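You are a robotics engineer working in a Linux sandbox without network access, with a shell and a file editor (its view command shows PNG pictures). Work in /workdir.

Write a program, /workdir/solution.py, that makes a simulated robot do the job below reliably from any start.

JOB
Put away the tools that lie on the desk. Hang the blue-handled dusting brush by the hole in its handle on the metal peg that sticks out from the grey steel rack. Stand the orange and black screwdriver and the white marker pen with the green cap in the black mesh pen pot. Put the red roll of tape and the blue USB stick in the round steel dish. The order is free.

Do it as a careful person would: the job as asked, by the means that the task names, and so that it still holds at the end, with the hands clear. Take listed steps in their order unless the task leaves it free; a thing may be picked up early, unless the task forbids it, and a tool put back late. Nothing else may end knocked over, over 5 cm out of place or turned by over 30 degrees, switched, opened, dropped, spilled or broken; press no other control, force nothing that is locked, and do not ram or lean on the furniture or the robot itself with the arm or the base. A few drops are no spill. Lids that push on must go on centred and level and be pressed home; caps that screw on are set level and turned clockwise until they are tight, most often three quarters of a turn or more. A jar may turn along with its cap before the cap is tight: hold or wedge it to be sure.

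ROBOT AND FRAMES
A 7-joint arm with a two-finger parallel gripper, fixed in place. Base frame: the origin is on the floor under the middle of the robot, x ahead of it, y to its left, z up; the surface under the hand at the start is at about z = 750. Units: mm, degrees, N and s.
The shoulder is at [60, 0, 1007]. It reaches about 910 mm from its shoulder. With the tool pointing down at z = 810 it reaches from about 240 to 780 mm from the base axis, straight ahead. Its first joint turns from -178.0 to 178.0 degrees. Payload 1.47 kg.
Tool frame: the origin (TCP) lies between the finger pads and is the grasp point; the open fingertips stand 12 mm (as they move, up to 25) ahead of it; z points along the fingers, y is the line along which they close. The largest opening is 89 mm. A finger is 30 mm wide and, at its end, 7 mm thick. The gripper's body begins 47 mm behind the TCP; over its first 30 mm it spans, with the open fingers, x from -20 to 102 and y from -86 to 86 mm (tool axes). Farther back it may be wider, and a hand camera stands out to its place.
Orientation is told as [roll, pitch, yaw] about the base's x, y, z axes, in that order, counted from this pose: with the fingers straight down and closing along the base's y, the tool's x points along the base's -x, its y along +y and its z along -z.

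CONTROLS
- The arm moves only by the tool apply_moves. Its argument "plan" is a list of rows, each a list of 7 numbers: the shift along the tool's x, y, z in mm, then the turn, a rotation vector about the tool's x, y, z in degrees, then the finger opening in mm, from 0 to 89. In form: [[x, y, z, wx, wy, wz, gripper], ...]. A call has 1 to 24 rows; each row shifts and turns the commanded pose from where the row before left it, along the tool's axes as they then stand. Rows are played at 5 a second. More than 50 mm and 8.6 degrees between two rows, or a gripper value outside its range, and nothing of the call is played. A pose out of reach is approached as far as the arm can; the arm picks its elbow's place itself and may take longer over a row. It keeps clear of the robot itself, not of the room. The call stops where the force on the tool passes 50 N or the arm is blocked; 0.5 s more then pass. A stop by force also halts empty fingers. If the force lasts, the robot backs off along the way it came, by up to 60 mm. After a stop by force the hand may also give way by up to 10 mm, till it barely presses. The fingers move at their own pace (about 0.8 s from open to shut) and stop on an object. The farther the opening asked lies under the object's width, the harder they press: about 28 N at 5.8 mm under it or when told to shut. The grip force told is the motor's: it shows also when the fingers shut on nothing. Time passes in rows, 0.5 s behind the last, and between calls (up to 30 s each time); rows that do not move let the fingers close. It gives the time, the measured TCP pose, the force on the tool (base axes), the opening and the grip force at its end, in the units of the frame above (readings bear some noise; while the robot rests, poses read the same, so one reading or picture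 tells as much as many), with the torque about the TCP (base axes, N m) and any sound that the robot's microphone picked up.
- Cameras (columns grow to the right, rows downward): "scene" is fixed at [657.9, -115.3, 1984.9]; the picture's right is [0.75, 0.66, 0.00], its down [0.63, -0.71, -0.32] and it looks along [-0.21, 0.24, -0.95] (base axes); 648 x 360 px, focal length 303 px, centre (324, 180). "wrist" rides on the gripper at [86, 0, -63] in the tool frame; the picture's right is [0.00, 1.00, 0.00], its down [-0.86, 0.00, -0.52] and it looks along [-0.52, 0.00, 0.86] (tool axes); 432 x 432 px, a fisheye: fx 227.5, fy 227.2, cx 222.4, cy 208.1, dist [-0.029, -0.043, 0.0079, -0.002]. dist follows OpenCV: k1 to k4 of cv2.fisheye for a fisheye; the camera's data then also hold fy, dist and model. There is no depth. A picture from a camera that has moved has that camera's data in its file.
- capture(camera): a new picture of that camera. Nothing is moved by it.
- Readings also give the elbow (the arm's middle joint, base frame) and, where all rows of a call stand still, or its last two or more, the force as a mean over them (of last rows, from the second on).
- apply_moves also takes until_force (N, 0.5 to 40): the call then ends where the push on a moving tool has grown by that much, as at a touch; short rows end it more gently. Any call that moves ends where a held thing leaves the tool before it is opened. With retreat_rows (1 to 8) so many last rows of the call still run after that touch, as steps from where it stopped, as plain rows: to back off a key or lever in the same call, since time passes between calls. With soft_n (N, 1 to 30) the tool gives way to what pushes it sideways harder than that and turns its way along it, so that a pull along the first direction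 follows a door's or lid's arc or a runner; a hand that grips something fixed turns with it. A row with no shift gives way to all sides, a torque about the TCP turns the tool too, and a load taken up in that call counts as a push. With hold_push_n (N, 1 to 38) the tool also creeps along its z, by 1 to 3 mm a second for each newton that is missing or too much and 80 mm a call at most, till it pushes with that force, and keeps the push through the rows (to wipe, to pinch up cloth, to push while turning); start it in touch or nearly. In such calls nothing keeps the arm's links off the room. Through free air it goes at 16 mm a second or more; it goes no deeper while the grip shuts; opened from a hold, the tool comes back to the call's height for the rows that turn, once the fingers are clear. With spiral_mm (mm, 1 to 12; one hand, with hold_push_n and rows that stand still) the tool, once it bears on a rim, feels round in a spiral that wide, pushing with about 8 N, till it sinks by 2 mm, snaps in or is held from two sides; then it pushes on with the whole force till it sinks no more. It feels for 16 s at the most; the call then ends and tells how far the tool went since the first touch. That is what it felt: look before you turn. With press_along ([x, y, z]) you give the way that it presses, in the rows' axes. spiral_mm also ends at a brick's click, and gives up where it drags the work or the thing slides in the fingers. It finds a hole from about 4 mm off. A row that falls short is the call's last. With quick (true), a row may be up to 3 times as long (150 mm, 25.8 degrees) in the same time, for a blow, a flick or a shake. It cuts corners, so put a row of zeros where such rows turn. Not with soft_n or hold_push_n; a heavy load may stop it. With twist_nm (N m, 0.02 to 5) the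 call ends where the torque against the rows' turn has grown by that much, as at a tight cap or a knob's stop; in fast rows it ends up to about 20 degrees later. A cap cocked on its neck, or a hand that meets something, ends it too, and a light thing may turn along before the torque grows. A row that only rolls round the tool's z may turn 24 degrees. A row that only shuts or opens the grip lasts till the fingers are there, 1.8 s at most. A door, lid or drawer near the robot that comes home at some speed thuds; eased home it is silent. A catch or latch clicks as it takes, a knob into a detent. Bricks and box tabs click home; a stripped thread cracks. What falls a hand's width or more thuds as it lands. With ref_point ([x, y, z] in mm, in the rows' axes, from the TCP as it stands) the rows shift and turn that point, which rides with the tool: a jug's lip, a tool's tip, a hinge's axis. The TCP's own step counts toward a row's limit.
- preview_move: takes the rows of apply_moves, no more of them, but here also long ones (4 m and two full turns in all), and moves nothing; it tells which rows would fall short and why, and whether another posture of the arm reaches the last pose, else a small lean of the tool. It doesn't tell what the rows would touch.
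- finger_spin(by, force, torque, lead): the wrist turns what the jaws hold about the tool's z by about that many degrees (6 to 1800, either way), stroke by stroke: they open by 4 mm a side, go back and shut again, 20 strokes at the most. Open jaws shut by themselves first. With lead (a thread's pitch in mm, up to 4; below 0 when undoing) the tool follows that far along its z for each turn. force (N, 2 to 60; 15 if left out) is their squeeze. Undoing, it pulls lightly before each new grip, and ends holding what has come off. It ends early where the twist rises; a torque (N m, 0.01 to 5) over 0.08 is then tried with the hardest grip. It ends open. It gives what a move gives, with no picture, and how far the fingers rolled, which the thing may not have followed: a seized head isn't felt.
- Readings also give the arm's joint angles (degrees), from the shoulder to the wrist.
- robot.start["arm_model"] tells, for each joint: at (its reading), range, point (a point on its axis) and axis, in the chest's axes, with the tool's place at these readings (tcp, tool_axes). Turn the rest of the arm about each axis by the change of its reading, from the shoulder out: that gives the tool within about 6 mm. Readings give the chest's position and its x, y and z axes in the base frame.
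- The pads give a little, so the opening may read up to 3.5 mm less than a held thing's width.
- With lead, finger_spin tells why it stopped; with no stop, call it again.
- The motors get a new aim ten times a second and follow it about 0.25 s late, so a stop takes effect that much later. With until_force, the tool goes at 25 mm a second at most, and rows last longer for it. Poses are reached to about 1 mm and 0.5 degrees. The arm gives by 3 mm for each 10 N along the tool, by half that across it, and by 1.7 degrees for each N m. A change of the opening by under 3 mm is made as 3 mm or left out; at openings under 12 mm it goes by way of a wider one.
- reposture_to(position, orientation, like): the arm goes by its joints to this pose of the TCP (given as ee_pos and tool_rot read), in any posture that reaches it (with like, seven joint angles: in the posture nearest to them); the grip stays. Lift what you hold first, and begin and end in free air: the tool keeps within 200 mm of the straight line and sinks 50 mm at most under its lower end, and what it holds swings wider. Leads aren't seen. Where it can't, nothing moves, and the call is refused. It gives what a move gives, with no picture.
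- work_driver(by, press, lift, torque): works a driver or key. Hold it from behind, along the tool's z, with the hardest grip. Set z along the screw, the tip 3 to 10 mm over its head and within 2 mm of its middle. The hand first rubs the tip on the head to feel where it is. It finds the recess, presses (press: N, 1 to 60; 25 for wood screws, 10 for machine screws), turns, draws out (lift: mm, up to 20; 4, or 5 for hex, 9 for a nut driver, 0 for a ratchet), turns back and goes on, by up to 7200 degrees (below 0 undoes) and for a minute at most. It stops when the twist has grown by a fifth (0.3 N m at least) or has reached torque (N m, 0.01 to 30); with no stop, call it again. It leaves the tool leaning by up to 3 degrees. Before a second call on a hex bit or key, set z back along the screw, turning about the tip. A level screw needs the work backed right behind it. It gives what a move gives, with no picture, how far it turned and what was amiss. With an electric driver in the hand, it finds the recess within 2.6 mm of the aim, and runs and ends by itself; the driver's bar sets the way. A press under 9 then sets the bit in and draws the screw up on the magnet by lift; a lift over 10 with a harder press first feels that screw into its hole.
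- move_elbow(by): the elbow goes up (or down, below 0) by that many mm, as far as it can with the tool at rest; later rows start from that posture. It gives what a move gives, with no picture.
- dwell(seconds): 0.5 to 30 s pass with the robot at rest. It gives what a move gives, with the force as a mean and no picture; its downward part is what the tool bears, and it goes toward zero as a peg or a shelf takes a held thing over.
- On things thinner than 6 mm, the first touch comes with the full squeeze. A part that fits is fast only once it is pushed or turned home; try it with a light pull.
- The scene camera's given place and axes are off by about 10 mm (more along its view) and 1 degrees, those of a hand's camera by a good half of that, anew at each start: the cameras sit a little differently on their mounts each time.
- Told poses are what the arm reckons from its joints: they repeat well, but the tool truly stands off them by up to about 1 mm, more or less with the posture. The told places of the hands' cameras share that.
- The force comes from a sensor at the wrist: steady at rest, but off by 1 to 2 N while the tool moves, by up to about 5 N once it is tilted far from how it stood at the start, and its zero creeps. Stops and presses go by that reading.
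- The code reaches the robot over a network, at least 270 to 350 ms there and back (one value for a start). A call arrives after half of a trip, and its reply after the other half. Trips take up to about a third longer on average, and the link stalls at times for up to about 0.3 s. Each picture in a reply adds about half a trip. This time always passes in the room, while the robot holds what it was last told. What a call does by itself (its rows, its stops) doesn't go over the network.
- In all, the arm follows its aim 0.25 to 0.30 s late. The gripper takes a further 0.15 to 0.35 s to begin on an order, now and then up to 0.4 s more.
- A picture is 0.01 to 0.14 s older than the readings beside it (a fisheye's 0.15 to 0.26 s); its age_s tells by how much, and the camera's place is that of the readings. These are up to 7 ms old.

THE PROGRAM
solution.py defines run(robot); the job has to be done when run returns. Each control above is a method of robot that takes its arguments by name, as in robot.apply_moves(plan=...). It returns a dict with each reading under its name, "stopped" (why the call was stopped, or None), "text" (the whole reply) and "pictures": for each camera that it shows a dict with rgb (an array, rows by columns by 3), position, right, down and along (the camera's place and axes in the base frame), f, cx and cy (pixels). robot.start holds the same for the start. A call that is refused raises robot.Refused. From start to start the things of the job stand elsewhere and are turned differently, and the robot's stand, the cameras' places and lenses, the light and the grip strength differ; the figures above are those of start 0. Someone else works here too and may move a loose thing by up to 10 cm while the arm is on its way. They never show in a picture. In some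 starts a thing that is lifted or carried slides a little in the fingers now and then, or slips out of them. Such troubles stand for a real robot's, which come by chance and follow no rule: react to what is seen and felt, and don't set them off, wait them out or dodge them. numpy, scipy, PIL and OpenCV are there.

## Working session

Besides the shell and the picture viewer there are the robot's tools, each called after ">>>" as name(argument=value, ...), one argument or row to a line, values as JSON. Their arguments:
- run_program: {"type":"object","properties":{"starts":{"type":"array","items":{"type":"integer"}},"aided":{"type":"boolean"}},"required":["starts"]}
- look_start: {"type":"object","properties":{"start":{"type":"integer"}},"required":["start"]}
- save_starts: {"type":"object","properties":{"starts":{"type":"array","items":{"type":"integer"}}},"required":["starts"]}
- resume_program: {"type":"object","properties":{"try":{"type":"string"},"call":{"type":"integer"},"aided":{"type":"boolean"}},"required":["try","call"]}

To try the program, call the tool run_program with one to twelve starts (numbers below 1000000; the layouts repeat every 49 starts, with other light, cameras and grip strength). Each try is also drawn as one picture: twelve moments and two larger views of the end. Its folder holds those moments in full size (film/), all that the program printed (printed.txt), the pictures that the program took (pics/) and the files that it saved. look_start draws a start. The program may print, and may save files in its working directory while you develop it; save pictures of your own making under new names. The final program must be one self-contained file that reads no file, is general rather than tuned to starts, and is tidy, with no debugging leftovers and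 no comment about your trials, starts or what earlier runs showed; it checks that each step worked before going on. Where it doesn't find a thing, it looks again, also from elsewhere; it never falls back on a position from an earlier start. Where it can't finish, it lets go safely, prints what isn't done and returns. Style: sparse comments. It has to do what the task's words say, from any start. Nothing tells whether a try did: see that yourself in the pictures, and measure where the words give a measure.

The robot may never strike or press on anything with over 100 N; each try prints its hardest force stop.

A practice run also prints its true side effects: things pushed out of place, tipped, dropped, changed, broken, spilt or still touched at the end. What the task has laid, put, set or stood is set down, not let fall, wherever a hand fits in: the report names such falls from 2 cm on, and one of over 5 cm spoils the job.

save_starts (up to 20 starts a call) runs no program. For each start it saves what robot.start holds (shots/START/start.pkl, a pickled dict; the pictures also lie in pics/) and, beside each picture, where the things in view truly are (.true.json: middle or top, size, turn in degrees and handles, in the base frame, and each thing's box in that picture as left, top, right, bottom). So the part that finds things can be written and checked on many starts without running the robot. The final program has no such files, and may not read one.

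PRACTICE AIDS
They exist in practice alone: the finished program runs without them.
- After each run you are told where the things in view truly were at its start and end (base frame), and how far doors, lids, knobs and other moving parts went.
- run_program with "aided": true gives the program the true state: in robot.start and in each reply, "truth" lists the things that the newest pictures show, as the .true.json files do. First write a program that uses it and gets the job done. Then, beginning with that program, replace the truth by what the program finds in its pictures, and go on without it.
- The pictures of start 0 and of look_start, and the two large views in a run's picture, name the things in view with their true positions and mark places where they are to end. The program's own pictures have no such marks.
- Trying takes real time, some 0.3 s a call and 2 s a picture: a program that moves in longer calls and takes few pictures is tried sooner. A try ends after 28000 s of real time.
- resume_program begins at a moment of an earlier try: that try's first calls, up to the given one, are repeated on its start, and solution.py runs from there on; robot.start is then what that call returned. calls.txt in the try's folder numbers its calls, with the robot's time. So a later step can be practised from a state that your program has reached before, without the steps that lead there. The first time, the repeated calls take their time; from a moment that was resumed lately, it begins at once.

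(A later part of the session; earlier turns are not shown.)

```bash
cd /workdir; sed -n 900,1280p solution.py
```

```text
                if new and new.score > 0.8 * old.score and np.linalg.norm(new.at - old.at) > 20:
                    self.things[other], moved = new, True
        return moved

    def check_on(self, kind, height, *spots):
        """A fresh look at the pot or the dish, from the first spot (beyond it, beside it) that shows it."""
        for _ in range(2):
            for spot in spots if kind in self.things else ():
                at = self.things[kind].at
                view = self.look_from(overhead(at + lying(bearing(at - SHOULDER))[:, :2] @ spot, height))
                moved = self.follow(view, kind)
                if moved is not None and moved < 25:
                    return view
            self.hunt(kind)
        raise Failed(f"the {kind.name} does not stay in view")

    def locate_peg(self):
        middle = self.desk.at((-80, 220, 0))
        places = self.desk.at(grid(np.arange(-220, 20, 3), np.arange(120, 330, 3), np.arange(980, 1230, 3)))
        for stations in (((130, 60, 1250), (110, 30, 1330), (60, 50, 1290)),
                         ((170, 110, 1300), (90, 0, 1260), (20, 30, 1310))):
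            views = [self.look_from(camera_pose(eye, bearing(middle - eye), 58)) for eye in self.desk.at(stations)]
            tip, score = find_peg(views, places, self.desk.axes[1])
            if score > 0.35:
                self.peg = tip + 3 * (UP - self.desk.axes[1])
                return
        raise Failed("the peg is nowhere to be seen")

    # ---- checking

    def inspect_dish(self):
        view = self.check_on(DISH, 230, (0, 0), (-30, 30), (-30, -30))
        at = self.things[DISH].at
        centre = at_height(at, DISH_FLOOR)
        floor = grid(np.arange(-63, 64, 3), np.arange(-63, 64, 3), [0])
        floor = centre + floor[np.linalg.norm(floor, axis=1) < 63]
        seen = {kind: coloured([view], kind, floor + kind.height * UP) for kind in (TAPE, STICK)}
        seen = {kind: points for kind, points in seen.items() if len(points) > 25}
        if not seen:
            self.specks = find_specks(view, centre) - at
        points = np.concatenate([self.specks, *(points - at for points in seen.values())])
        self.clutter = np.c_[points, np.full(len(points), 3.5)]
        return list(seen)

    def inspect_pot(self):
        corners = (20, 55), (20, -55), (-70, -55), (-70, 55)
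        views = [self.check_on(POT, 380, corner, np.multiply(corner, 1.5)) for corner in corners]
        pot = self.things[POT].at
        above = pot + grid(np.arange(-90, 91, 3), np.arange(-90, 91, 3), np.arange(POT.height + 10, 205, 3))
        self.pens = {}
        for kind in (MARKER, SCREWDRIVER):
            points = coloured(views, kind, above, needed=3) - pot
            if len(points) > 20:
                top = np.median(points[points[:, 2] > points[:, 2].max() - 25], 0)
                foot = at_height(-28 * unit(top[:2]), POT_FLOOR - DESK)
                self.pens[kind] = foot + np.arange(0, np.ptp(kind.outline[:, 0]), 6)[:, None] * unit(top - foot)
        return list(self.pens)

    def inspect_peg(self):
        if self.peg is None:
            self.locate_peg()
        for heading in self.desk.heading + np.array([45, 60, 30]):
            view = self.look_from(camera_pose(self.peg - 160 * level(heading) + 90 * UP, heading, 48))
            if hangs(view, self.peg, self.desk):
                return [BRUSH]
        return []

    def inspect(self, home):
        """Looks which tools are in the dish, in the pot or on the peg, and notes what is left to do."""
        self.untangle()
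        seen = {DISH: self.inspect_dish, POT: self.inspect_pot, None: self.inspect_peg}[home]()
        there = [kind for kind in seen if kind not in self.things]
        self.left = [kind for kind in HOMES if (kind not in there if HOMES[kind] is home else kind in self.left)]

    # ---- taking and putting down

    def can_place(self, grasp):
        home = HOMES[grasp.kind]
        if home is DISH:
            return bool(dish_places(grasp, self.things[DISH], self.desk, NOTHING))
        return home is None or bool(pot_places(grasp, self.things[POT], self.desk, self.columns(grasp.kind, POT), []))

    def choose_grasp(self, thing):
        """The best grasp, and whether the thing can be put away with it or has to be shifted first."""
        columns = self.columns(thing.kind)
        for any_way in (False, True):
            ranked = []
            for cost, grasp in grasps(thing.kind, any_way):
                cost += grasp_cost(grasp, thing, self.desk, columns) + sum(map(grasp.likeness, self.slips))
                ranked.append((cost, grasp))
            for grasp in best_first(ranked)[:25]:
                p, R = grasp.on(thing)
                if (any_way or self.can_place(grasp)) and self.arm.reaches((p + 90 * UP, R), (p, R)):
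                    return grasp, not any_way
        raise Failed(f"there is no way to take the {thing.kind.name}")

    def hover_over(self, kind):
        """Comes to rest over the thing, following it and its neighbours until they stay where they were seen."""
        moved = np.inf
        for _ in range(6):
            if moved is None or kind not in self.things:
                self.hunt(kind)
            if moved is None or moved > 12:
                grasp, final = self.choose_grasp(self.things[kind])
            p, R = grasp.on(self.things[kind])
            self.travel((p + 90 * UP, R))
            view = self.arm.look()
            moved = self.follow(view, kind)
            if self.neighbours_moved(view, kind) and moved is not None:
                moved = np.inf
            if moved is not None and moved <= 12:
                return grasp, final
        raise Failed(f"the {kind.name} does not stay in view")

    def take(self, kind):
        arm = self.arm
        grasp, final = self.hover_over(kind)
        p, R = grasp.on(self.things[kind])
        arm.grip(grasp.opening)
        arm.move((p + 90 * UP, R), (p + 45 * UP, R))
        arm.feel(p - arm.pose[0], 5)
        if arm.pose[0][2] > p[2] + 3.5:
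            raise Failed(f"something is under the fingers at the {kind.name}")
        arm.grip(0)
        if abs(arm.width - grasp.width) > 6:
            raise Failed(f"the {kind.name} is not between the fingers")
        self.held, self.source = grasp, self.things.pop(kind)
        arm.move((p + 40 * UP, R), step=15)
        self.check_hold()
        return final

    def lay_on_desk(self):
        """Puts the held thing on a free spot from which it is easy to take."""
        arm, grasp = self.arm, self.held
        for thing in desk_places(grasp, self.source, self.desk, self.columns())[:15] + [self.source]:
            p, R = grasp.on(thing)
            if arm.reaches((p + 45 * UP, R), (p, R)):
                break
        self.travel((p + 45 * UP, R))
        arm.feel(-52 * UP, 3.5)
        self.let_go(10)
        self.things[grasp.kind] = thing
        arm.move((p + 60 * UP, R), step=15)

    def holding(self):
        return self.held is not None and self.arm.width > self.held.width - 10

    def check_hold(self):
        if not self.holding():
            raise Failed(f"the {self.held.kind.name} has slipped out")

    def let_go(self, spare=7):
        self.arm.grip(min(self.arm.width + spare, OPEN))
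        self.held = None

    def lay_in_dish(self):
        arm, kind = self.arm, self.held.kind
        self.check_on(DISH, 240, (-80, 0), (-50, -70), (-90, -30))
        dish = self.things[DISH]
        for p, R in dish_places(self.held, dish, self.desk, self.clutter + [*dish.at, 0])[:12]:
            if arm.reaches((p + 50 * UP, R), (p, R)):
                break
        else:
            raise Failed("the dish is out of reach")
        self.travel((p + 48 * UP, R))
        arm.feel(-54 * UP, 3.5)
        if arm.pose[0][2] > p[2] + 22:
            raise Failed(f"the {kind.name} does not reach the dish's floor")
        self.let_go()
        arm.move((p + 60 * UP, R), step=15)

    def aim_at_pot(self):
        """Brings the pen's tip over the pot and looks once more; gives the pose on the floor and the way down."""
        for _ in range(5):
            others = list(self.pen_lines().values())
            for p, R, down in pot_places(self.held, self.things[POT], self.desk, self.columns(POT), others)[:20]:
                if self.arm.reaches((p - 120 * down, R), (p, R)):
                    break
            else:
                raise Failed("the pot is out of reach")
            self.travel((p - 120 * down, R))
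            view = self.arm.look()
            self.check_hold()
            moved = self.follow(view, POT)
            if moved is None or moved < 12:
                return p, R, down
        raise Failed(f"the {self.held.kind.name} does not stay over the pot")

    def stand_in_pot(self):
        arm, kind = self.arm, self.held.kind
        self.check_on(POT, 340, (-20, 100), (-20, -100), (-60, 70))
        p, R, down = self.aim_at_pot()
        if not arm.feel(134 * down, 4) or arm.pose[0][2] > p[2] + 18:
            arm.move((p - 120 * down, R), step=15)
            raise Failed(f"the {kind.name} does not reach the pot's floor")
        self.let_go(14)
        p = arm.pose[0] - 45 * R[:, 2]
        arm.move((p, R), (at_height(p, max(p[2], DESK + 270)), R), step=20, slack=40)

    # ---- the brush

    def sight_peg(self, axes):
        """Measures the peg's end from both sides of the held brush's handle."""
        views = []
        for aside in (34, -34):
            p = self.peg - axes @ (61, aside, 44)
            if np.linalg.norm(p - self.arm.pose[0]) > 100:
                self.travel((p + [70, -45, 0] @ self.desk.axes, axes), slack=40)
            self.arm.move((p, axes))
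            views.append(self.arm.look())
            self.check_hold()
        tip, score = find_peg_end(views, self.peg)
        if score < 3:
            raise Failed("the peg's end is not in view")
        self.peg = tip
        return views[-1]

    def line_up(self, axes, view):
        """Brings the hole in front of the peg's end, again if the brush shifts; gives it in the tool's axes."""
        hole, swing = find_hole(view)
        for _ in range(5):
            R = axes @ turn([0, -swing, 0])
            self.arm.move(*[(self.peg - R @ hole - back * axes[:, 2], R) for back in (34, 19)], step=12)
            self.arm.move((self.peg - R @ hole - 18 * axes[:, 2], R))
            view = self.arm.look()
            self.check_hold()
            aimed, (hole, swing) = hole, find_hole(view)
            if np.linalg.norm(hole - aimed) < 1.3:
                return hole
        raise Failed("the brush does not stay put in the fingers")

    def depth(self, axes, hole):
        """How far the peg's end stands out of the hole."""
        p, R = self.arm.pose
        return (p + R @ hole - self.peg) @ axes[:, 2]

    def thread(self, axes, hole):
        """Feeds the hole over the peg's end in small steps, giving way to what pushes sideways."""
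        arm = self.arm
        rest, blocked = arm.force, 0
        for _ in range(45):
            if blocked > 7 or self.depth(axes, hole) > 4:
                break
            push = (arm.force - rest) @ axes
            aside = np.hypot(*push[:2])
            give = push[:2] * min(0.2, 0.6 / aside) if aside > 0.5 else (0, 0)
            stuck = push[2] < -1.3
            blocked += stuck
            arm.nudge(axes @ (*give, -1.5 if stuck else 1.5))
            self.check_hold()

    def is_threaded(self, axes):
        """The peg has to come out of the hole and hold the brush back on both sides."""
        if self.depth(axes, find_hole(self.arm.look())[0]) < 2:
            return False
        pushes = []
        for step in (2.5, -5, 2.5):
            self.arm.nudge(step * axes[:, 1])
            pushes.append(self.arm.force @ axes[:, 1])
        self.check_hold()
        return pushes[1] - pushes[0] > 2.5

    def work_round_bend(self):
        """The hole fits closely, so it is rocked to and fro while the hand pushes it on to the level part."""
        arm, inward = self.arm, self.desk.axes[1]
        bend = self.peg + 13 * (inward - UP)
        for way in (1, -1) * 24:
            p, R = arm.pose
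            pads = p + 17.5 * R[:, 2]
            if (pads - self.peg) @ inward > 12:
                return
            slope = np.degrees(np.arctan2(bend[2] - pads[2], (bend - pads) @ inward)) - 2
            swing = min(min(slope, 57) - np.degrees(np.arccos(-R[2, 2])), 8)
            if swing > 1.5:
                arm.play([[0, 0, 0, 0, swing, 0, 0]] + arm.still(1), ref_point=[0, 0, 17.5])
                p, R = arm.pose
            push = attitude(self.desk.heading, min(slope, 78))[:, 2] @ R
            rocking = [[0, 0, 0, *(angle * way * push).tolist(), 0] for angle in (4.5, 4.5, -4.5, -4.5)]
            arm.play(rocking, ref_point=((bend - p) @ R).tolist(), hold_push_n=20, press_along=push.tolist())
            self.check_hold()

    def hang(self):
        arm = self.arm
        axes = attitude(self.desk.heading, 46)
        try:
            for _ in range(4):
                self.thread(axes, self.line_up(axes, self.sight_peg(axes)))
                if self.is_threaded(axes):
                    break
                arm.move((arm.pose[0] - 38 * axes[:, 2], arm.pose[1]), step=8)
            else:
                raise Failed("the hole does not go over the peg")
            self.work_round_bend()
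            self.let_go(36)
        finally:
            p, R = arm.pose
            if np.linalg.norm(p - self.peg) < 130:
                p = p - 45 * R[:, 2]
                clear = p + [130, -25, 90] @ self.desk.axes, attitude(self.desk.heading, 45)
                arm.move((p, R), clear, step=15, slack=60)

    # ---- the whole

    def put_away(self, kind):
        home = HOMES[kind]
        if self.held:
            self.empty_hand()
        self.untangle()
        if home is None and self.peg is None:
            self.locate_peg()
        if home is DISH and not len(self.clutter):
            self.inspect(DISH)
        if home is POT and POT not in self.things:
            self.hunt(POT)
        if not self.take(kind):
            self.lay_on_desk()
            if not self.take(kind):
                raise Failed(f"the {kind.name} cannot be held in the right way")
        {DISH: self.lay_in_dish, POT: self.stand_in_pot, None: self.hang}[home]()
        self.inspect(home)
        if kind in self.left:
            raise Failed(f"the {kind.name} is not in its place")

    def empty_hand(self):
        self.arm.play(self.arm.still(2))
        if self.holding():
            self.lay_on_desk()
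        elif self.arm.opening < OPEN:
            self.slips += [self.held] if self.held else []
            self.let_go(12)

    def recover(self, kind):
        """Empties the hand and looks where things have got to."""
        self.empty_hand()
        self.untangle()
        views = self.survey()
        for home in (DISH, POT):
            self.things.update({home: thing for thing in [self.search(views, home)] if thing})
        if kind not in self.things:
            self.attempt(self.inspect, HOMES[kind])
        self.take_stock(views, self.left)

    def attempt(self, step, *arguments):
        try:
            step(*arguments)
            return True
        except self.troubles as trouble:
            print("Trouble:", trouble)
            return False

    def work(self):
        tries = dict.fromkeys(HOMES, 0)

        def open_tools():
            return [kind for kind in self.left if tries[kind] < MAX_TRIES]

        def setbacks(kind):
            """A tool that keeps failing for another reason than slipping waits for the others to make room."""
            return (tries[kind] - [grasp.kind for grasp in self.slips].count(kind)) // 2

        while open_tools():
            while open_tools():
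                kind = min(open_tools(), key=setbacks)
                tries[kind] += 1
                if not self.attempt(self.put_away, kind):
                    self.attempt(self.recover, kind)
            for home in (POT, None, DISH):
                self.attempt(self.inspect, home)


def run(robot):
    job = Job(robot)
    if job.attempt(job.begin):
        job.work()
    if job.held:
        job.attempt(job.empty_hand)
    if job.left:
        print("Not put away:", ", ".join(kind.name for kind in job.left))
```

View /workdir/runs/037_start45/film.png

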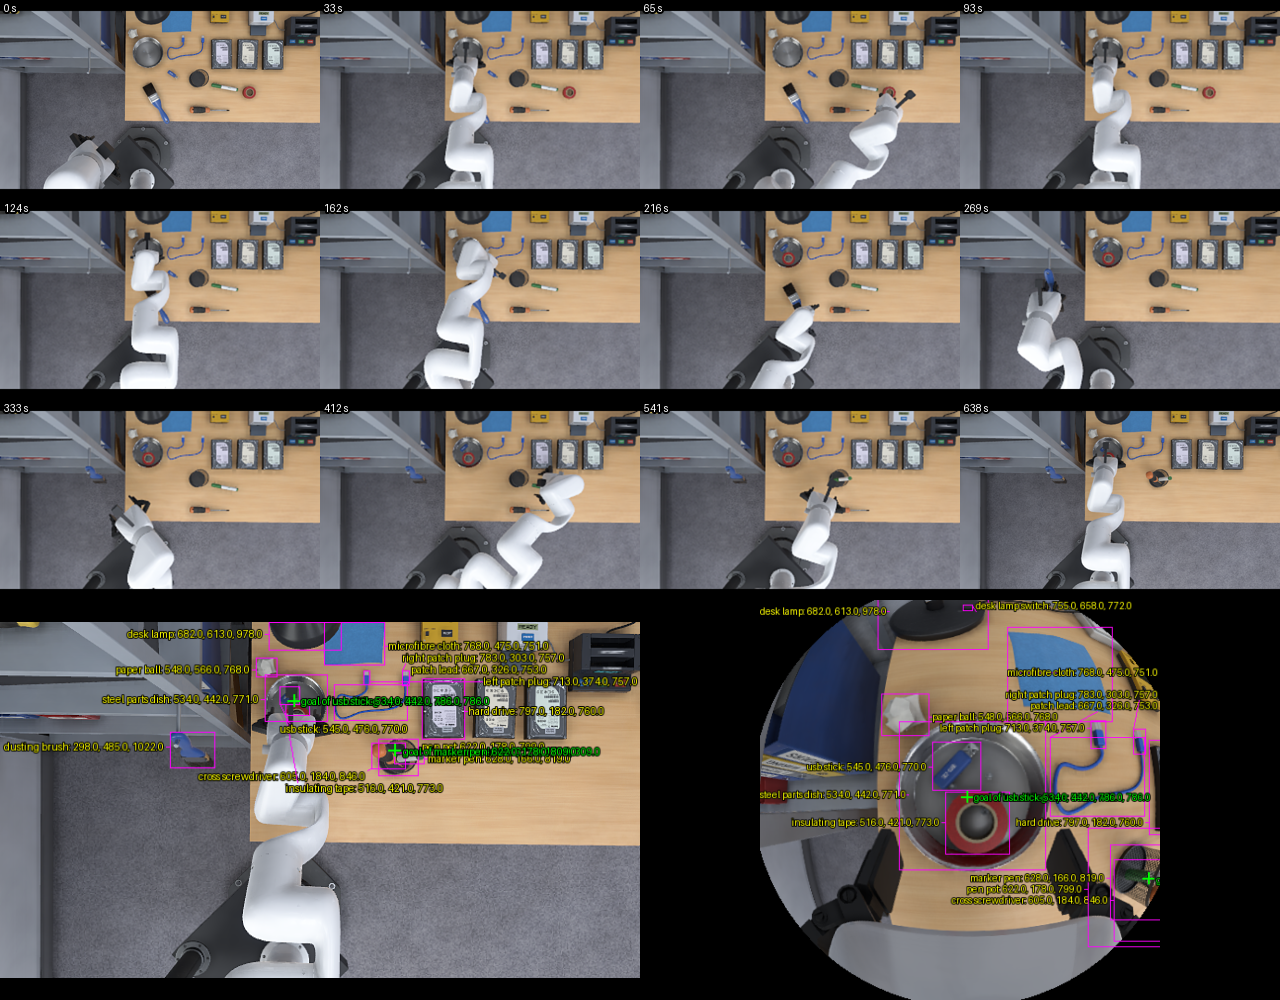

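>>> run_program(
  starts=[1013,2027,3041,4057,5077,6091,7109,8123,9137,10151],
)

```text
start 1013: the program ran to its end; ended at 444 s after 235 calls; force stops 0; side effects: none; picture: runs/038_start1013/film.png
truly, at the start (base frame, mm): dusting brush middle [342.0, 209.0, 758.0], turned -30.0 degrees; rack peg top [297.0, 552.0, 1124.0], turned -45.0 degrees; cross screwdriver middle [573.0, 35.0, 765.0], turned -41.0 degrees; pen pot middle [529.0, 266.0, 799.0], turned 76.0 degrees; marker pen middle [646.0, 42.0, 759.0], turned -35.0 degrees; insulating tape middle [778.0, -28.0, 759.0], turned 60.0 degrees; steel parts dish middle [499.0, 477.0, 771.0], turned -45.0 degrees; usb stick middle [381.0, 315.0, 754.0], turned -158.0 degrees
truly, at the end (base frame, mm): dusting brush middle [270.0, 526.0, 1021.0], turned -142.0 degrees; rack peg top [297.0, 552.0, 1124.0], turned -45.0 degrees; cross screwdriver middle [519.0, 252.0, 846.0], turned 18.0 degrees; pen pot middle [529.0, 266.0, 799.0], turned 77.0 degrees; marker pen middle [533.0, 268.0, 816.0], turned 33.0 degrees; insulating tape middle [488.0, 453.0, 773.0], turned 120.0 degrees; steel parts dish middle [499.0, 477.0, 771.0], turned -45.0 degrees; usb stick middle [490.0, 514.0, 768.0], turned -180.0 degrees; case screw middle [494.0, 456.0, 768.0], turned 55.0 degrees; case screw middle [525.0, 479.0, 768.0], turned 170.0 degrees; paper ball middle [513.0, 601.0, 768.0]; patch lead middle [632.0, 362.0, 753.0]; left patch plug middle [677.0, 409.0, 757.0], turned -45.0 degrees; microfibre cloth middle [732.0, 510.0, 751.0], its own corners [[625.0, 506.0, 751.0], [733.0, 406.0, 751.0], [836.0, 512.0, 751.0], [727.0, 612.0, 751.0]], 100% lying open; desk lamp middle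 [647.0, 648.0, 978.0], turned -25.0 degrees; right patch plug middle [748.0, 338.0, 757.0], turned -45.0 degrees
truly, parts that move: desk lamp switch slides from 0 (shut) to 2 (open) mm: -0 at the start, -0 to -0 on the way, -0 at the end; dock clone button slides from 0 (shut) to 2 (open) mm: -0 at the start, -0 to -0 on the way, -0 at the end; dock test button slides from 0 (shut) to 2 (open) mm: -0 at the start, -0 to -0 on the way, -0 at the end; dock erase button slides from 0 (shut) to 2 (open) mm: -0 at the start, -0 to -0 on the way, -0 at the end; cable test button slides from 0 (shut) to 2 (open) mm: -0 at the start, -0 to -0 on the way, -0 at the end; cable tester power switch slides from 0 (shut) to 12 (open) mm: 0 at the start, 0 to 0 on the way, 0 at the end

start 2027: the program ran to its end; ended at 459 s after 239 calls; force stops 0; side effects: none; picture: runs/038_start2027/film.png
truly, at the start (base frame, mm): dusting brush middle [370.0, 200.0, 758.0], turned -35.0 degrees; rack peg top [332.0, 446.0, 1124.0], turned -45.0 degrees; cross screwdriver middle [559.0, -49.0, 765.0], turned -45.0 degrees; pen pot middle [616.0, 145.0, 799.0], turned -110.0 degrees; marker pen middle [690.0, 29.0, 759.0], turned -65.0 degrees; insulating tape middle [747.0, -106.0, 759.0], turned 136.0 degrees; steel parts dish middle [534.0, 371.0, 771.0], turned -45.0 degrees; usb stick middle [487.0, 250.0, 754.0], turned -151.0 degrees; flat screwdriver middle [311.0, 637.0, 1295.0], turned -45.0 degrees; torch middle [389.0, 714.0, 1302.0], turned -33.0 degrees
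truly, at the end (base frame, mm): dusting brush middle [304.0, 419.0, 1021.0], turned -140.0 degrees; rack peg top [332.0, 446.0, 1124.0], turned -45.0 degrees; cross screwdriver middle [549.0, 161.0, 845.0], turned -58.0 degrees; pen pot middle [565.0, 154.0, 799.0], turned -111.0 degrees; marker pen middle [570.0, 145.0, 817.0], turned -49.0 degrees; insulating tape middle [521.0, 349.0, 773.0], turned -179.0 degrees; steel parts dish middle [534.0, 371.0, 771.0], turned -45.0 degrees; usb stick middle [526.0, 408.0, 768.0], turned -180.0 degrees; case screw middle [561.0, 373.0, 768.0], turned 170.0 degrees; paper ball middle [548.0, 496.0, 768.0]; patch lead middle [667.0, 256.0, 753.0]; left patch plug middle [713.0, 303.0, 757.0], turned -45.0 degrees; microfibre cloth middle [768.0, 404.0, 751.0], its own corners [[660.0, 400.0, 751.0], [769.0, 301.0, 751.0], [871.0, 407.0, 751.0], [762.0, 506.0, 751.0]], 100% lying open; desk lamp middle [682.0, 542.0, 978.0], turned -25.0 degrees; right patch plug middle [783.0, 232.0, 757.0], turned -45.0 degrees; desk lamp switch middle [755.0, 587.0, 772.0], slid to -0.0 (shut 0.0, open 2.0)
truly, parts that move: desk lamp switch slides from 0 (shut) to 2 (open) mm: -0 at the start, -0 to -0 on the way, -0 at the end; cable test button slides from 0 (shut) to 2 (open) mm: -0 at the start, -0 to -0 on the way, -0 at the end; cable tester power switch slides from 0 (shut) to 12 (open) mm: 0 at the start, 0 to 0 on the way, 0 at the end

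start 3041: the program ran to its end; ended at 456 s after 236 calls; force stops 0; side effects: none; picture: runs/038_start3041/film.png
truly, at the start (base frame, mm): dusting brush middle [439.0, 154.0, 758.0], turned -43.0 degrees; rack peg top [403.0, 446.0, 1124.0], turned -45.0 degrees; cross screwdriver middle [640.0, -82.0, 765.0], turned 154.0 degrees; pen pot middle [704.0, 138.0, 799.0], turned -98.0 degrees; marker pen middle [733.0, -5.0, 759.0], turned 84.0 degrees; insulating tape middle [786.0, -152.0, 759.0], turned 54.0 degrees; steel parts dish middle [604.0, 371.0, 771.0], turned -45.0 degrees; usb stick middle [554.0, 238.0, 754.0], turned 103.0 degrees
truly, at the end (base frame, mm): dusting brush middle [384.0, 427.0, 1020.0], turned -137.0 degrees; rack peg top [403.0, 446.0, 1124.0], turned -45.0 degrees; cross screwdriver middle [701.0, 121.0, 845.0], turned 119.0 degrees; pen pot middle [703.0, 138.0, 799.0], turned -99.0 degrees; marker pen middle [703.0, 147.0, 816.0], turned -102.0 degrees; insulating tape middle [591.0, 349.0, 773.0], turned 99.0 degrees; steel parts dish middle [604.0, 371.0, 771.0], turned -45.0 degrees; usb stick middle [603.0, 407.0, 768.0], turned 0.0 degrees; case screw middle [600.0, 350.0, 768.0], turned 55.0 degrees; case screw middle [598.0, 389.0, 768.0], turned -24.0 degrees; case screw middle [631.0, 373.0, 768.0], turned 170.0 degrees; paper ball middle [619.0, 496.0, 768.0]; patch lead middle [738.0, 256.0, 753.0]; left patch plug middle [783.0, 303.0, 757.0], turned -45.0 degrees; microfibre cloth middle [838.0, 404.0, 751.0], its own corners [[731.0, 400.0, 751.0], [839.0, 301.0, 751.0], [942.0, 407.0, 751.0], [833.0, 506.0, 751.0]], 100% lying open; desk lamp middle [753.0, 542.0, 978.0],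 turned -25.0 degrees
truly, parts that move: desk lamp switch slides from 0 (shut) to 2 (open) mm: -0 at the start, -0 to -0 on the way, -0 at the end; dock clone button slides from 0 (shut) to 2 (open) mm: -0 at the start, -0 to -0 on the way, -0 at the end; label print button slides from 0 (shut) to 2 (open) mm: -0 at the start, -0 to -0 on the way, -0 at the end; dock test button slides from 0 (shut) to 2 (open) mm: -0 at the start, -0 to -0 on the way, -0 at the end; cable test button slides from 0 (shut) to 2 (open) mm: -0 at the start, -0 to -0 on the way, -0 at the end; cable tester power switch slides from 0 (shut) to 12 (open) mm: 0 at the start, 0 to 0 on the way, 0 at the end

start 4057: the program ran to its end; ended at 432 s after 235 calls; force stops 0; side effects: none; picture: runs/038_start4057/film.png
truly, at the start (base frame, mm): dusting brush middle [388.0, 176.0, 758.0], turned -32.0 degrees; rack peg top [368.0, 481.0, 1124.0], turned -45.0 degrees; cross screwdriver middle [601.0, -30.0, 765.0], turned -20.0 degrees; pen pot middle [535.0, 208.0, 799.0], turned -153.0 degrees; marker pen middle [770.0, -128.0, 759.0], turned -10.0 degrees; insulating tape middle [625.0, 148.0, 759.0], turned -143.0 degrees; steel parts dish middle [569.0, 407.0, 771.0], turned -45.0 degrees; usb stick middle [445.0, 272.0, 754.0], turned 43.0 degrees; flat screwdriver middle [346.0, 672.0, 1295.0], turned -45.0 degrees
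truly, at the end (base frame, mm): dusting brush middle [352.0, 465.0, 1020.0], turned -137.0 degrees; rack peg top [368.0, 481.0, 1124.0], turned -45.0 degrees; cross screwdriver middle [543.0, 194.0, 845.0], turned 90.0 degrees; pen pot middle [535.0, 208.0, 799.0], turned -152.0 degrees; marker pen middle [532.0, 223.0, 819.0], turned -91.0 degrees; insulating tape middle [556.0, 384.0, 773.0], turned 172.0 degrees; steel parts dish middle [569.0, 407.0, 771.0], turned -45.0 degrees; usb stick middle [576.0, 442.0, 768.0], turned 1.0 degrees; paper ball middle [584.0, 531.0, 768.0]; patch lead middle [703.0, 291.0, 753.0]; left patch plug middle [748.0, 338.0, 757.0], turned -45.0 degrees; microfibre cloth middle [803.0, 439.0, 751.0], its own corners [[696.0, 435.0, 751.0], [804.0, 336.0, 751.0], [906.0, 442.0, 751.0], [798.0, 541.0, 751.0]], 100% lying open; desk lamp middle [718.0, 577.0, 978.0], turned -25.0 degrees; right patch plug middle [819.0, 267.0, 757.0], turned -45.0 degrees; desk lamp switch middle [791.0, 622.0, 772.0], slid to -0.0 (shut 0.0, open 2.0); hard drive middle [832.0, 146.0, 760.0], turned -43.0 degrees
truly, parts that move: desk lamp switch slides from 0 (shut) to 2 (open) mm: -0 at the start, -0 to -0 on the way, -0 at the end; cable tester power switch slides from 0 (shut) to 12 (open) mm: 0 at the start, 0 to 0 on the way, 0 at the end; cable test button slides from 0 (shut) to 2 (open) mm: -0 at the start, -0 to -0 on the way, -0 at the end; dock clone button slides from 0 (shut) to 2 (open) mm: -0 at the start, -0 to -0 on the way, -0 at the end; label print button slides from 0 (shut) to 2 (open) mm: -0 at the start, -0 to -0 on the way, -0 at the end

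start 5077: the program ran to its end; ended at 566 s after 308 calls; force stops 0; side effects: none; picture: runs/038_start5077/film.png
truly, at the start (base frame, mm): dusting brush middle [578.0, 241.0, 758.0], turned 41.0 degrees; rack peg top [403.0, 516.0, 1124.0], turned -45.0 degrees; cross screwdriver middle [631.0, -30.0, 765.0], turned 136.0 degrees; pen pot middle [624.0, 159.0, 799.0], turned -46.0 degrees; marker pen middle [750.0, 60.0, 759.0], turned 22.0 degrees; insulating tape middle [856.0, 18.0, 759.0], turned -146.0 degrees; steel parts dish middle [605.0, 442.0, 771.0], turned -45.0 degrees; usb stick middle [517.0, 374.0, 754.0], turned -72.0 degrees
truly, at the end (base frame, mm): dusting brush middle [387.0, 500.0, 1020.0], turned -133.0 degrees; rack peg top [403.0, 516.0, 1124.0], turned -45.0 degrees; cross screwdriver middle [637.0, 180.0, 844.0], turned -91.0 degrees; pen pot middle [635.0, 165.0, 799.0], turned -43.0 degrees; marker pen middle [652.0, 170.0, 820.0], turned 9.0 degrees; insulating tape middle [588.0, 422.0, 773.0], turned -97.0 degrees; steel parts dish middle [605.0, 442.0, 771.0], turned -45.0 degrees; usb stick middle [590.0, 477.0, 768.0], turned -165.0 degrees; paper ball middle [619.0, 566.0, 768.0]; patch lead middle [738.0, 326.0, 753.0]; left patch plug middle [783.0, 373.0, 757.0], turned -45.0 degrees; microfibre cloth middle [838.0, 475.0, 751.0], its own corners [[731.0, 471.0, 751.0], [839.0, 371.0, 751.0], [942.0, 477.0, 751.0], [833.0, 577.0, 751.0]], 100% lying open; desk lamp middle [753.0, 612.0, 978.0], turned -25.0 degrees; right patch plug middle [854.0, 303.0, 757.0], turned -45.0 degrees; desk lamp switch middle [826.0, 658.0, 772.0], slid to -0.0 (shut 0.0, open 2.0); hard drive middle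 [868.0, 182.0, 760.0], turned -43.0 degrees
truly, parts that move: desk lamp switch slides from 0 (shut) to 2 (open) mm: -0 at the start, -0 to -0 on the way, -0 at the end; label print button slides from 0 (shut) to 2 (open) mm: -0 at the start, -0 to -0 on the way, -0 at the end; cable test button slides from 0 (shut) to 2 (open) mm: -0 at the start, -0 to -0 on the way, -0 at the end; dock clone button slides from 0 (shut) to 2 (open) mm: -0 at the start, -0 to -0 on the way, -0 at the end; cable tester power switch slides from 0 (shut) to 12 (open) mm: 0 at the start, 0 to 0 on the way, 0 at the end
Trouble: something is under the fingers at the brush
Trouble: stopped in row 5: the held thing left the tool; the commanded pose is now the measured one

start 6091: the program ran to its end; ended at 480 s after 256 calls; force stops 0; side effects: none; picture: runs/038_start6091/film.png
truly, at the start (base frame, mm): dusting brush middle [383.0, -101.0, 758.0], turned -175.0 degrees; rack peg top [550.0, 80.0, 1124.0], turned -90.0 degrees; cross screwdriver middle [449.0, -341.0, 765.0], turned 89.0 degrees; pen pot middle [531.0, -340.0, 799.0], turned -15.0 degrees; marker pen middle [455.0, -567.0, 759.0], turned -138.0 degrees; insulating tape middle [333.0, -375.0, 759.0], turned -3.0 degrees; steel parts dish middle [640.0, -115.0, 771.0], turned -90.0 degrees; usb stick middle [398.0, -273.0, 754.0], turned 115.0 degrees
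truly, at the end (base frame, mm): dusting brush middle [524.0, 80.0, 1020.0], turned 177.0 degrees; rack peg top [550.0, 80.0, 1124.0], turned -90.0 degrees; cross screwdriver middle [514.0, -345.0, 845.0], turned 48.0 degrees; pen pot middle [531.0, -340.0, 799.0], turned -15.0 degrees; marker pen middle [539.0, -335.0, 817.0], turned -153.0 degrees; insulating tape middle [614.0, -119.0, 773.0], turned -3.0 degrees; steel parts dish middle [640.0, -115.0, 771.0], turned -90.0 degrees; usb stick middle [659.0, -83.0, 768.0], turned 135.0 degrees; paper ball middle [738.0, -38.0, 768.0]; patch lead middle [652.0, -291.0, 753.0]; left patch plug middle [718.0, -290.0, 757.0], turned -90.0 degrees; microfibre cloth middle [828.0, -258.0, 751.0], its own corners [[750.0, -184.0, 751.0], [756.0, -331.0, 751.0], [903.0, -329.0, 751.0], [897.0, -182.0, 751.0]], 100% lying open; desk lamp middle [866.0, -100.0, 978.0], turned -70.0 degrees; right patch plug middle [718.0, -390.0, 757.0], turned -90.0 degrees; desk lamp switch middle [949.0, -119.0, 772.0], slid to -0.0 (shut 0.0, open 2.0); hard drive middle [642.0, -485.0, 760.0], turned -89.0 degrees
truly, parts that move: desk lamp switch slides from 0 (shut) to 2 (open) mm: -0 at the start, -0 to -0 on the way, -0 at the end; cable test button slides from 0 (shut) to 2 (open) mm: -0 at the start, -0 to -0 on the way, -0 at the end; label print button slides from 0 (shut) to 2 (open) mm: -0 at the start, -0 to -0 on the way, -0 at the end; cable tester power switch slides from 0 (shut) to 12 (open) mm: 0 at the start, 0 to 0 on the way, 0 at the end
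Trouble: the brush is not between the fingers

start 7109: the program ran to its end; ended at 457 s after 240 calls; force stops 0; side effects: none; picture: runs/038_start7109/film.png
truly, at the start (base frame, mm): dusting brush middle [434.0, -186.0, 758.0], turned -79.0 degrees; rack peg top [600.0, 80.0, 1124.0], turned -90.0 degrees; cross screwdriver middle [450.0, -422.0, 765.0], turned 100.0 degrees; pen pot middle [587.0, -248.0, 799.0], turned 94.0 degrees; marker pen middle [544.0, -647.0, 759.0], turned 73.0 degrees; insulating tape middle [439.0, -576.0, 759.0], turned -89.0 degrees; steel parts dish middle [690.0, -115.0, 771.0], turned -90.0 degrees; usb stick middle [518.0, -126.0, 754.0], turned -102.0 degrees
truly, at the end (base frame, mm): dusting brush middle [574.0, 80.0, 1020.0], turned 178.0 degrees; rack peg top [600.0, 80.0, 1124.0], turned -90.0 degrees; cross screwdriver middle [573.0, -258.0, 845.0], turned 64.0 degrees; pen pot middle [586.0, -248.0, 799.0], turned 94.0 degrees; marker pen middle [596.0, -243.0, 817.0], turned 45.0 degrees; insulating tape middle [664.0, -123.0, 773.0], turned 46.0 degrees; steel parts dish middle [690.0, -115.0, 771.0], turned -90.0 degrees; usb stick middle [719.0, -90.0, 768.0], turned -46.0 degrees; paper ball middle [788.0, -38.0, 768.0]; patch lead middle [702.0, -291.0, 753.0]; left patch plug middle [768.0, -290.0, 757.0], turned -90.0 degrees; microfibre cloth middle [878.0, -257.0, 751.0], its own corners [[800.0, -184.0, 751.0], [806.0, -331.0, 751.0], [953.0, -329.0, 751.0], [947.0, -181.0, 751.0]], 100% lying open; desk lamp middle [916.0, -100.0, 978.0], turned -70.0 degrees; right patch plug middle [768.0, -390.0, 757.0], turned -90.0 degrees; desk lamp switch middle [999.0, -119.0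, 772.0], slid to -0.0 (shut 0.0, open 2.0); hard drive middle [692.0, -485.0, 760.0], turned -88.0 degrees
truly, parts that move: desk lamp switch slides from 0 (shut) to 2 (open) mm: -0 at the start, -0 to -0 on the way, -0 at the end; label print button slides from 0 (shut) to 2 (open) mm: -0 at the start, -0 to -0 on the way, -0 at the end; cable test button slides from 0 (shut) to 2 (open) mm: -0 at the start, -0 to -0 on the way, -0 at the end; dock clone button slides from 0 (shut) to 2 (open) mm: -0 at the start, -0 to -0 on the way, -0 at the end; cable tester power switch slides from 0 (shut) to 12 (open) mm: 0 at the start, 0 to 0 on the way, 0 at the end

start 8123: the program ran to its end; ended at 626 s after 324 calls; force stops 0; side effects: none; picture: runs/038_start8123/film.png
truly, at the start (base frame, mm): dusting brush middle [390.0, 229.0, 758.0], turned 130.0 degrees; rack peg top [368.0, 481.0, 1124.0], turned -45.0 degrees; cross screwdriver middle [630.0, -23.0, 765.0], turned 30.0 degrees; pen pot middle [601.0, 106.0, 799.0], turned -15.0 degrees; marker pen middle [764.0, -11.0, 759.0], turned 56.0 degrees; insulating tape middle [778.0, -117.0, 759.0], turned 82.0 degrees; steel parts dish middle [569.0, 407.0, 771.0], turned -45.0 degrees; usb stick middle [536.0, 191.0, 754.0], turned 139.0 degrees
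truly, at the end (base frame, mm): dusting brush middle [336.0, 452.0, 1022.0], turned -141.0 degrees; rack peg top [368.0, 481.0, 1124.0], turned -45.0 degrees; cross screwdriver middle [594.0, 92.0, 844.0], turned 86.0 degrees; pen pot middle [601.0, 107.0, 799.0], turned -15.0 degrees; marker pen middle [603.0, 116.0, 817.0], turned -103.0 degrees; insulating tape middle [559.0, 384.0, 773.0], turned 139.0 degrees; steel parts dish middle [569.0, 407.0, 771.0], turned -45.0 degrees; usb stick middle [561.0, 444.0, 768.0], turned -180.0 degrees; paper ball middle [584.0, 531.0, 768.0]; patch lead middle [702.0, 291.0, 753.0]; left patch plug middle [748.0, 338.0, 757.0], turned -45.0 degrees; microfibre cloth middle [803.0, 440.0, 751.0], its own corners [[695.0, 436.0, 751.0], [804.0, 336.0, 751.0], [906.0, 442.0, 751.0], [798.0, 542.0, 751.0]], 100% lying open; desk lamp middle [718.0, 577.0, 978.0], turned -25.0 degrees; right patch plug middle [819.0, 268.0, 757.0], turned -45.0 degrees; desk lamp switch middle [791.0, 623.0, 772.0], slid to -0.0 (shut 0.0, open 2.0); hard drive middle [832.0, 147.0, 760.0], turned -43.0 degrees
truly, parts that move: desk lamp switch slides from 0 (shut) to 2 (open) mm: -0 at the start, -0 to -0 on the way, -0 at the end; cable test button slides from 0 (shut) to 2 (open) mm: -0 at the start, -0 to -0 on the way, -0 at the end; cable tester power switch slides from 0 (shut) to 12 (open) mm: 0 at the start, 0 to 0 on the way, 0 at the end; label print button slides from 0 (shut) to 2 (open) mm: -0 at the start, -0 to -0 on the way, -0 at the end; dock clone button slides from 0 (shut) to 2 (open) mm: -0 at the start, -0 to -0 on the way, -0 at the end
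Trouble: the USB stick is not between the fingers
Trouble: stopped in row 8: the held thing left the tool; the commanded pose is now the measured one
Trouble: stopped in row 13: the held thing left the tool; the commanded pose is now the measured one

start 9137: the program ran to its end; ended at 512 s after 279 calls; force stops 0; side effects: none; picture: runs/038_start9137/film.png
truly, at the start (base frame, mm): dusting brush middle [164.0, 429.0, 758.0], turned 156.0 degrees; rack peg top [155.0, 693.0, 1124.0], turned -45.0 degrees; cross screwdriver middle [414.0, 210.0, 765.0], turned 143.0 degrees; pen pot middle [444.0, 325.0, 799.0], turned -152.0 degrees; marker pen middle [612.0, 72.0, 759.0], turned -6.0 degrees; insulating tape middle [534.0, 237.0, 759.0], turned 29.0 degrees; steel parts dish middle [357.0, 619.0, 771.0], turned -45.0 degrees; usb stick middle [242.0, 530.0, 754.0], turned 95.0 degrees
truly, at the end (base frame, mm): dusting brush middle [137.0, 674.0, 1020.0], turned -135.0 degrees; rack peg top [155.0, 693.0, 1124.0], turned -45.0 degrees; cross screwdriver middle [447.0, 342.0, 845.0], turned -72.0 degrees; pen pot middle [444.0, 325.0, 799.0], turned -152.0 degrees; marker pen middle [442.0, 312.0, 819.0], turned -89.0 degrees; insulating tape middle [347.0, 594.0, 773.0], turned 14.0 degrees; steel parts dish middle [357.0, 619.0, 771.0], turned -45.0 degrees; usb stick middle [359.0, 656.0, 768.0], turned 15.0 degrees; paper ball middle [371.0, 743.0, 768.0]; patch lead middle [490.0, 503.0, 753.0]; left patch plug middle [536.0, 550.0, 757.0], turned -45.0 degrees; microfibre cloth middle [591.0, 652.0, 751.0], its own corners [[483.0, 648.0, 751.0], [592.0, 548.0, 751.0], [694.0, 654.0, 751.0], [585.0, 754.0, 751.0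]], 100% lying open; desk lamp middle [506.0, 789.0, 978.0], turned -25.0 degrees; right patch plug middle [607.0, 480.0, 757.0], turned -45.0 degrees; desk lamp switch middle [578.0, 835.0, 772.0], slid to -0.0 (shut 0.0, open 2.0); hard drive middle [620.0, 359.0, 760.0], turned -43.0 degrees
truly, parts that move: desk lamp switch slides from 0 (shut) to 2 (open) mm: -0 at the start, -0 to -0 on the way, -0 at the end; cable test button slides from 0 (shut) to 2 (open) mm: -0 at the start, -0 to -0 on the way, -0 at the end; cable tester power switch slides from 0 (shut) to 12 (open) mm: 0 at the start, 0 to 0 on the way, 0 at the end; label print button slides from 0 (shut) to 2 (open) mm: -0 at the start, -0 to -0 on the way, -0 at the end; dock clone button slides from 0 (shut) to 2 (open) mm: -0 at the start, -0 to -0 on the way, -0 at the end; dock test button slides from 0 (shut) to 2 (open) mm: -0 at the start, -0 to -0 on the way, -0 at the end; dock erase button slides from 0 (shut) to 2 (open) mm: -0 at the start, -0 to -0 on the way, -0 at the end
Trouble: stopped in row 4: the held thing left the tool; the commanded pose is now the measured one
Trouble: the marker does not reach the pot's floor

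start 10151: the program ran to its end; ended at 507 s after 270 calls; force stops 0; side effects: none; picture: runs/038_start10151/film.png
truly, at the start (base frame, mm): dusting brush middle [409.0, 275.0, 758.0], turned 138.0 degrees; rack peg top [403.0, 516.0, 1124.0], turned -45.0 degrees; cross screwdriver middle [709.0, -44.0, 765.0], turned 139.0 degrees; pen pot middle [722.0, 125.0, 799.0], turned -30.0 degrees; marker pen middle [521.0, 67.0, 759.0], turned -41.0 degrees; insulating tape middle [784.0, 0.0, 759.0], turned 133.0 degrees; steel parts dish middle [604.0, 442.0, 771.0], turned -45.0 degrees; usb stick middle [499.0, 289.0, 754.0], turned 178.0 degrees
truly, at the end (base frame, mm): dusting brush middle [374.0, 489.0, 1021.0], turned -142.0 degrees; rack peg top [403.0, 516.0, 1124.0], turned -45.0 degrees; cross screwdriver middle [717.0, 110.0, 845.0], turned 99.0 degrees; pen pot middle [722.0, 126.0, 799.0], turned -31.0 degrees; marker pen middle [728.0, 129.0, 816.0], turned -104.0 degrees; insulating tape middle [586.0, 423.0, 773.0], turned 148.0 degrees; steel parts dish middle [604.0, 442.0, 771.0], turned -45.0 degrees; usb stick middle [597.0, 479.0, 768.0], turned -180.0 degrees; paper ball middle [619.0, 566.0, 768.0]; patch lead middle [738.0, 327.0, 753.0]; left patch plug middle [783.0, 374.0, 757.0], turned -45.0 degrees; microfibre cloth middle [838.0, 475.0, 751.0], its own corners [[731.0, 471.0, 751.0], [839.0, 371.0, 751.0], [942.0, 477.0, 751.0], [833.0, 577.0, 751.0]], 100% lying open; desk lamp middle [753.0, 613.0, 978.0], turned -25.0 degrees; right patch plug middle [854.0, 303.0, 757.0], turned -45.0 degrees; desk lamp switch middle [826.0, 658.0, 772.0], slid to -0.0 (shut 0.0, open 2.0); hard drive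 middle [868.0, 182.0, 760.0], turned -43.0 degrees
truly, parts that move: label print button slides from 0 (shut) to 2 (open) mm: -0 at the start, -0 to -0 on the way, -0 at the end; desk lamp switch slides from 0 (shut) to 2 (open) mm: -0 at the start, -0 to -0 on the way, -0 at the end; cable test button slides from 0 (shut) to 2 (open) mm: -0 at the start, -0 to -0 on the way, -0 at the end; cable tester power switch slides from 0 (shut) to 12 (open) mm: 0 at the start, 0 to 0 on the way, 0 at the end; dock clone button slides from 0 (shut) to 2 (open) mm: -0 at the start, -0 to -0 on the way, -0 at the end
Trouble: something is under the fingers at the brush
```

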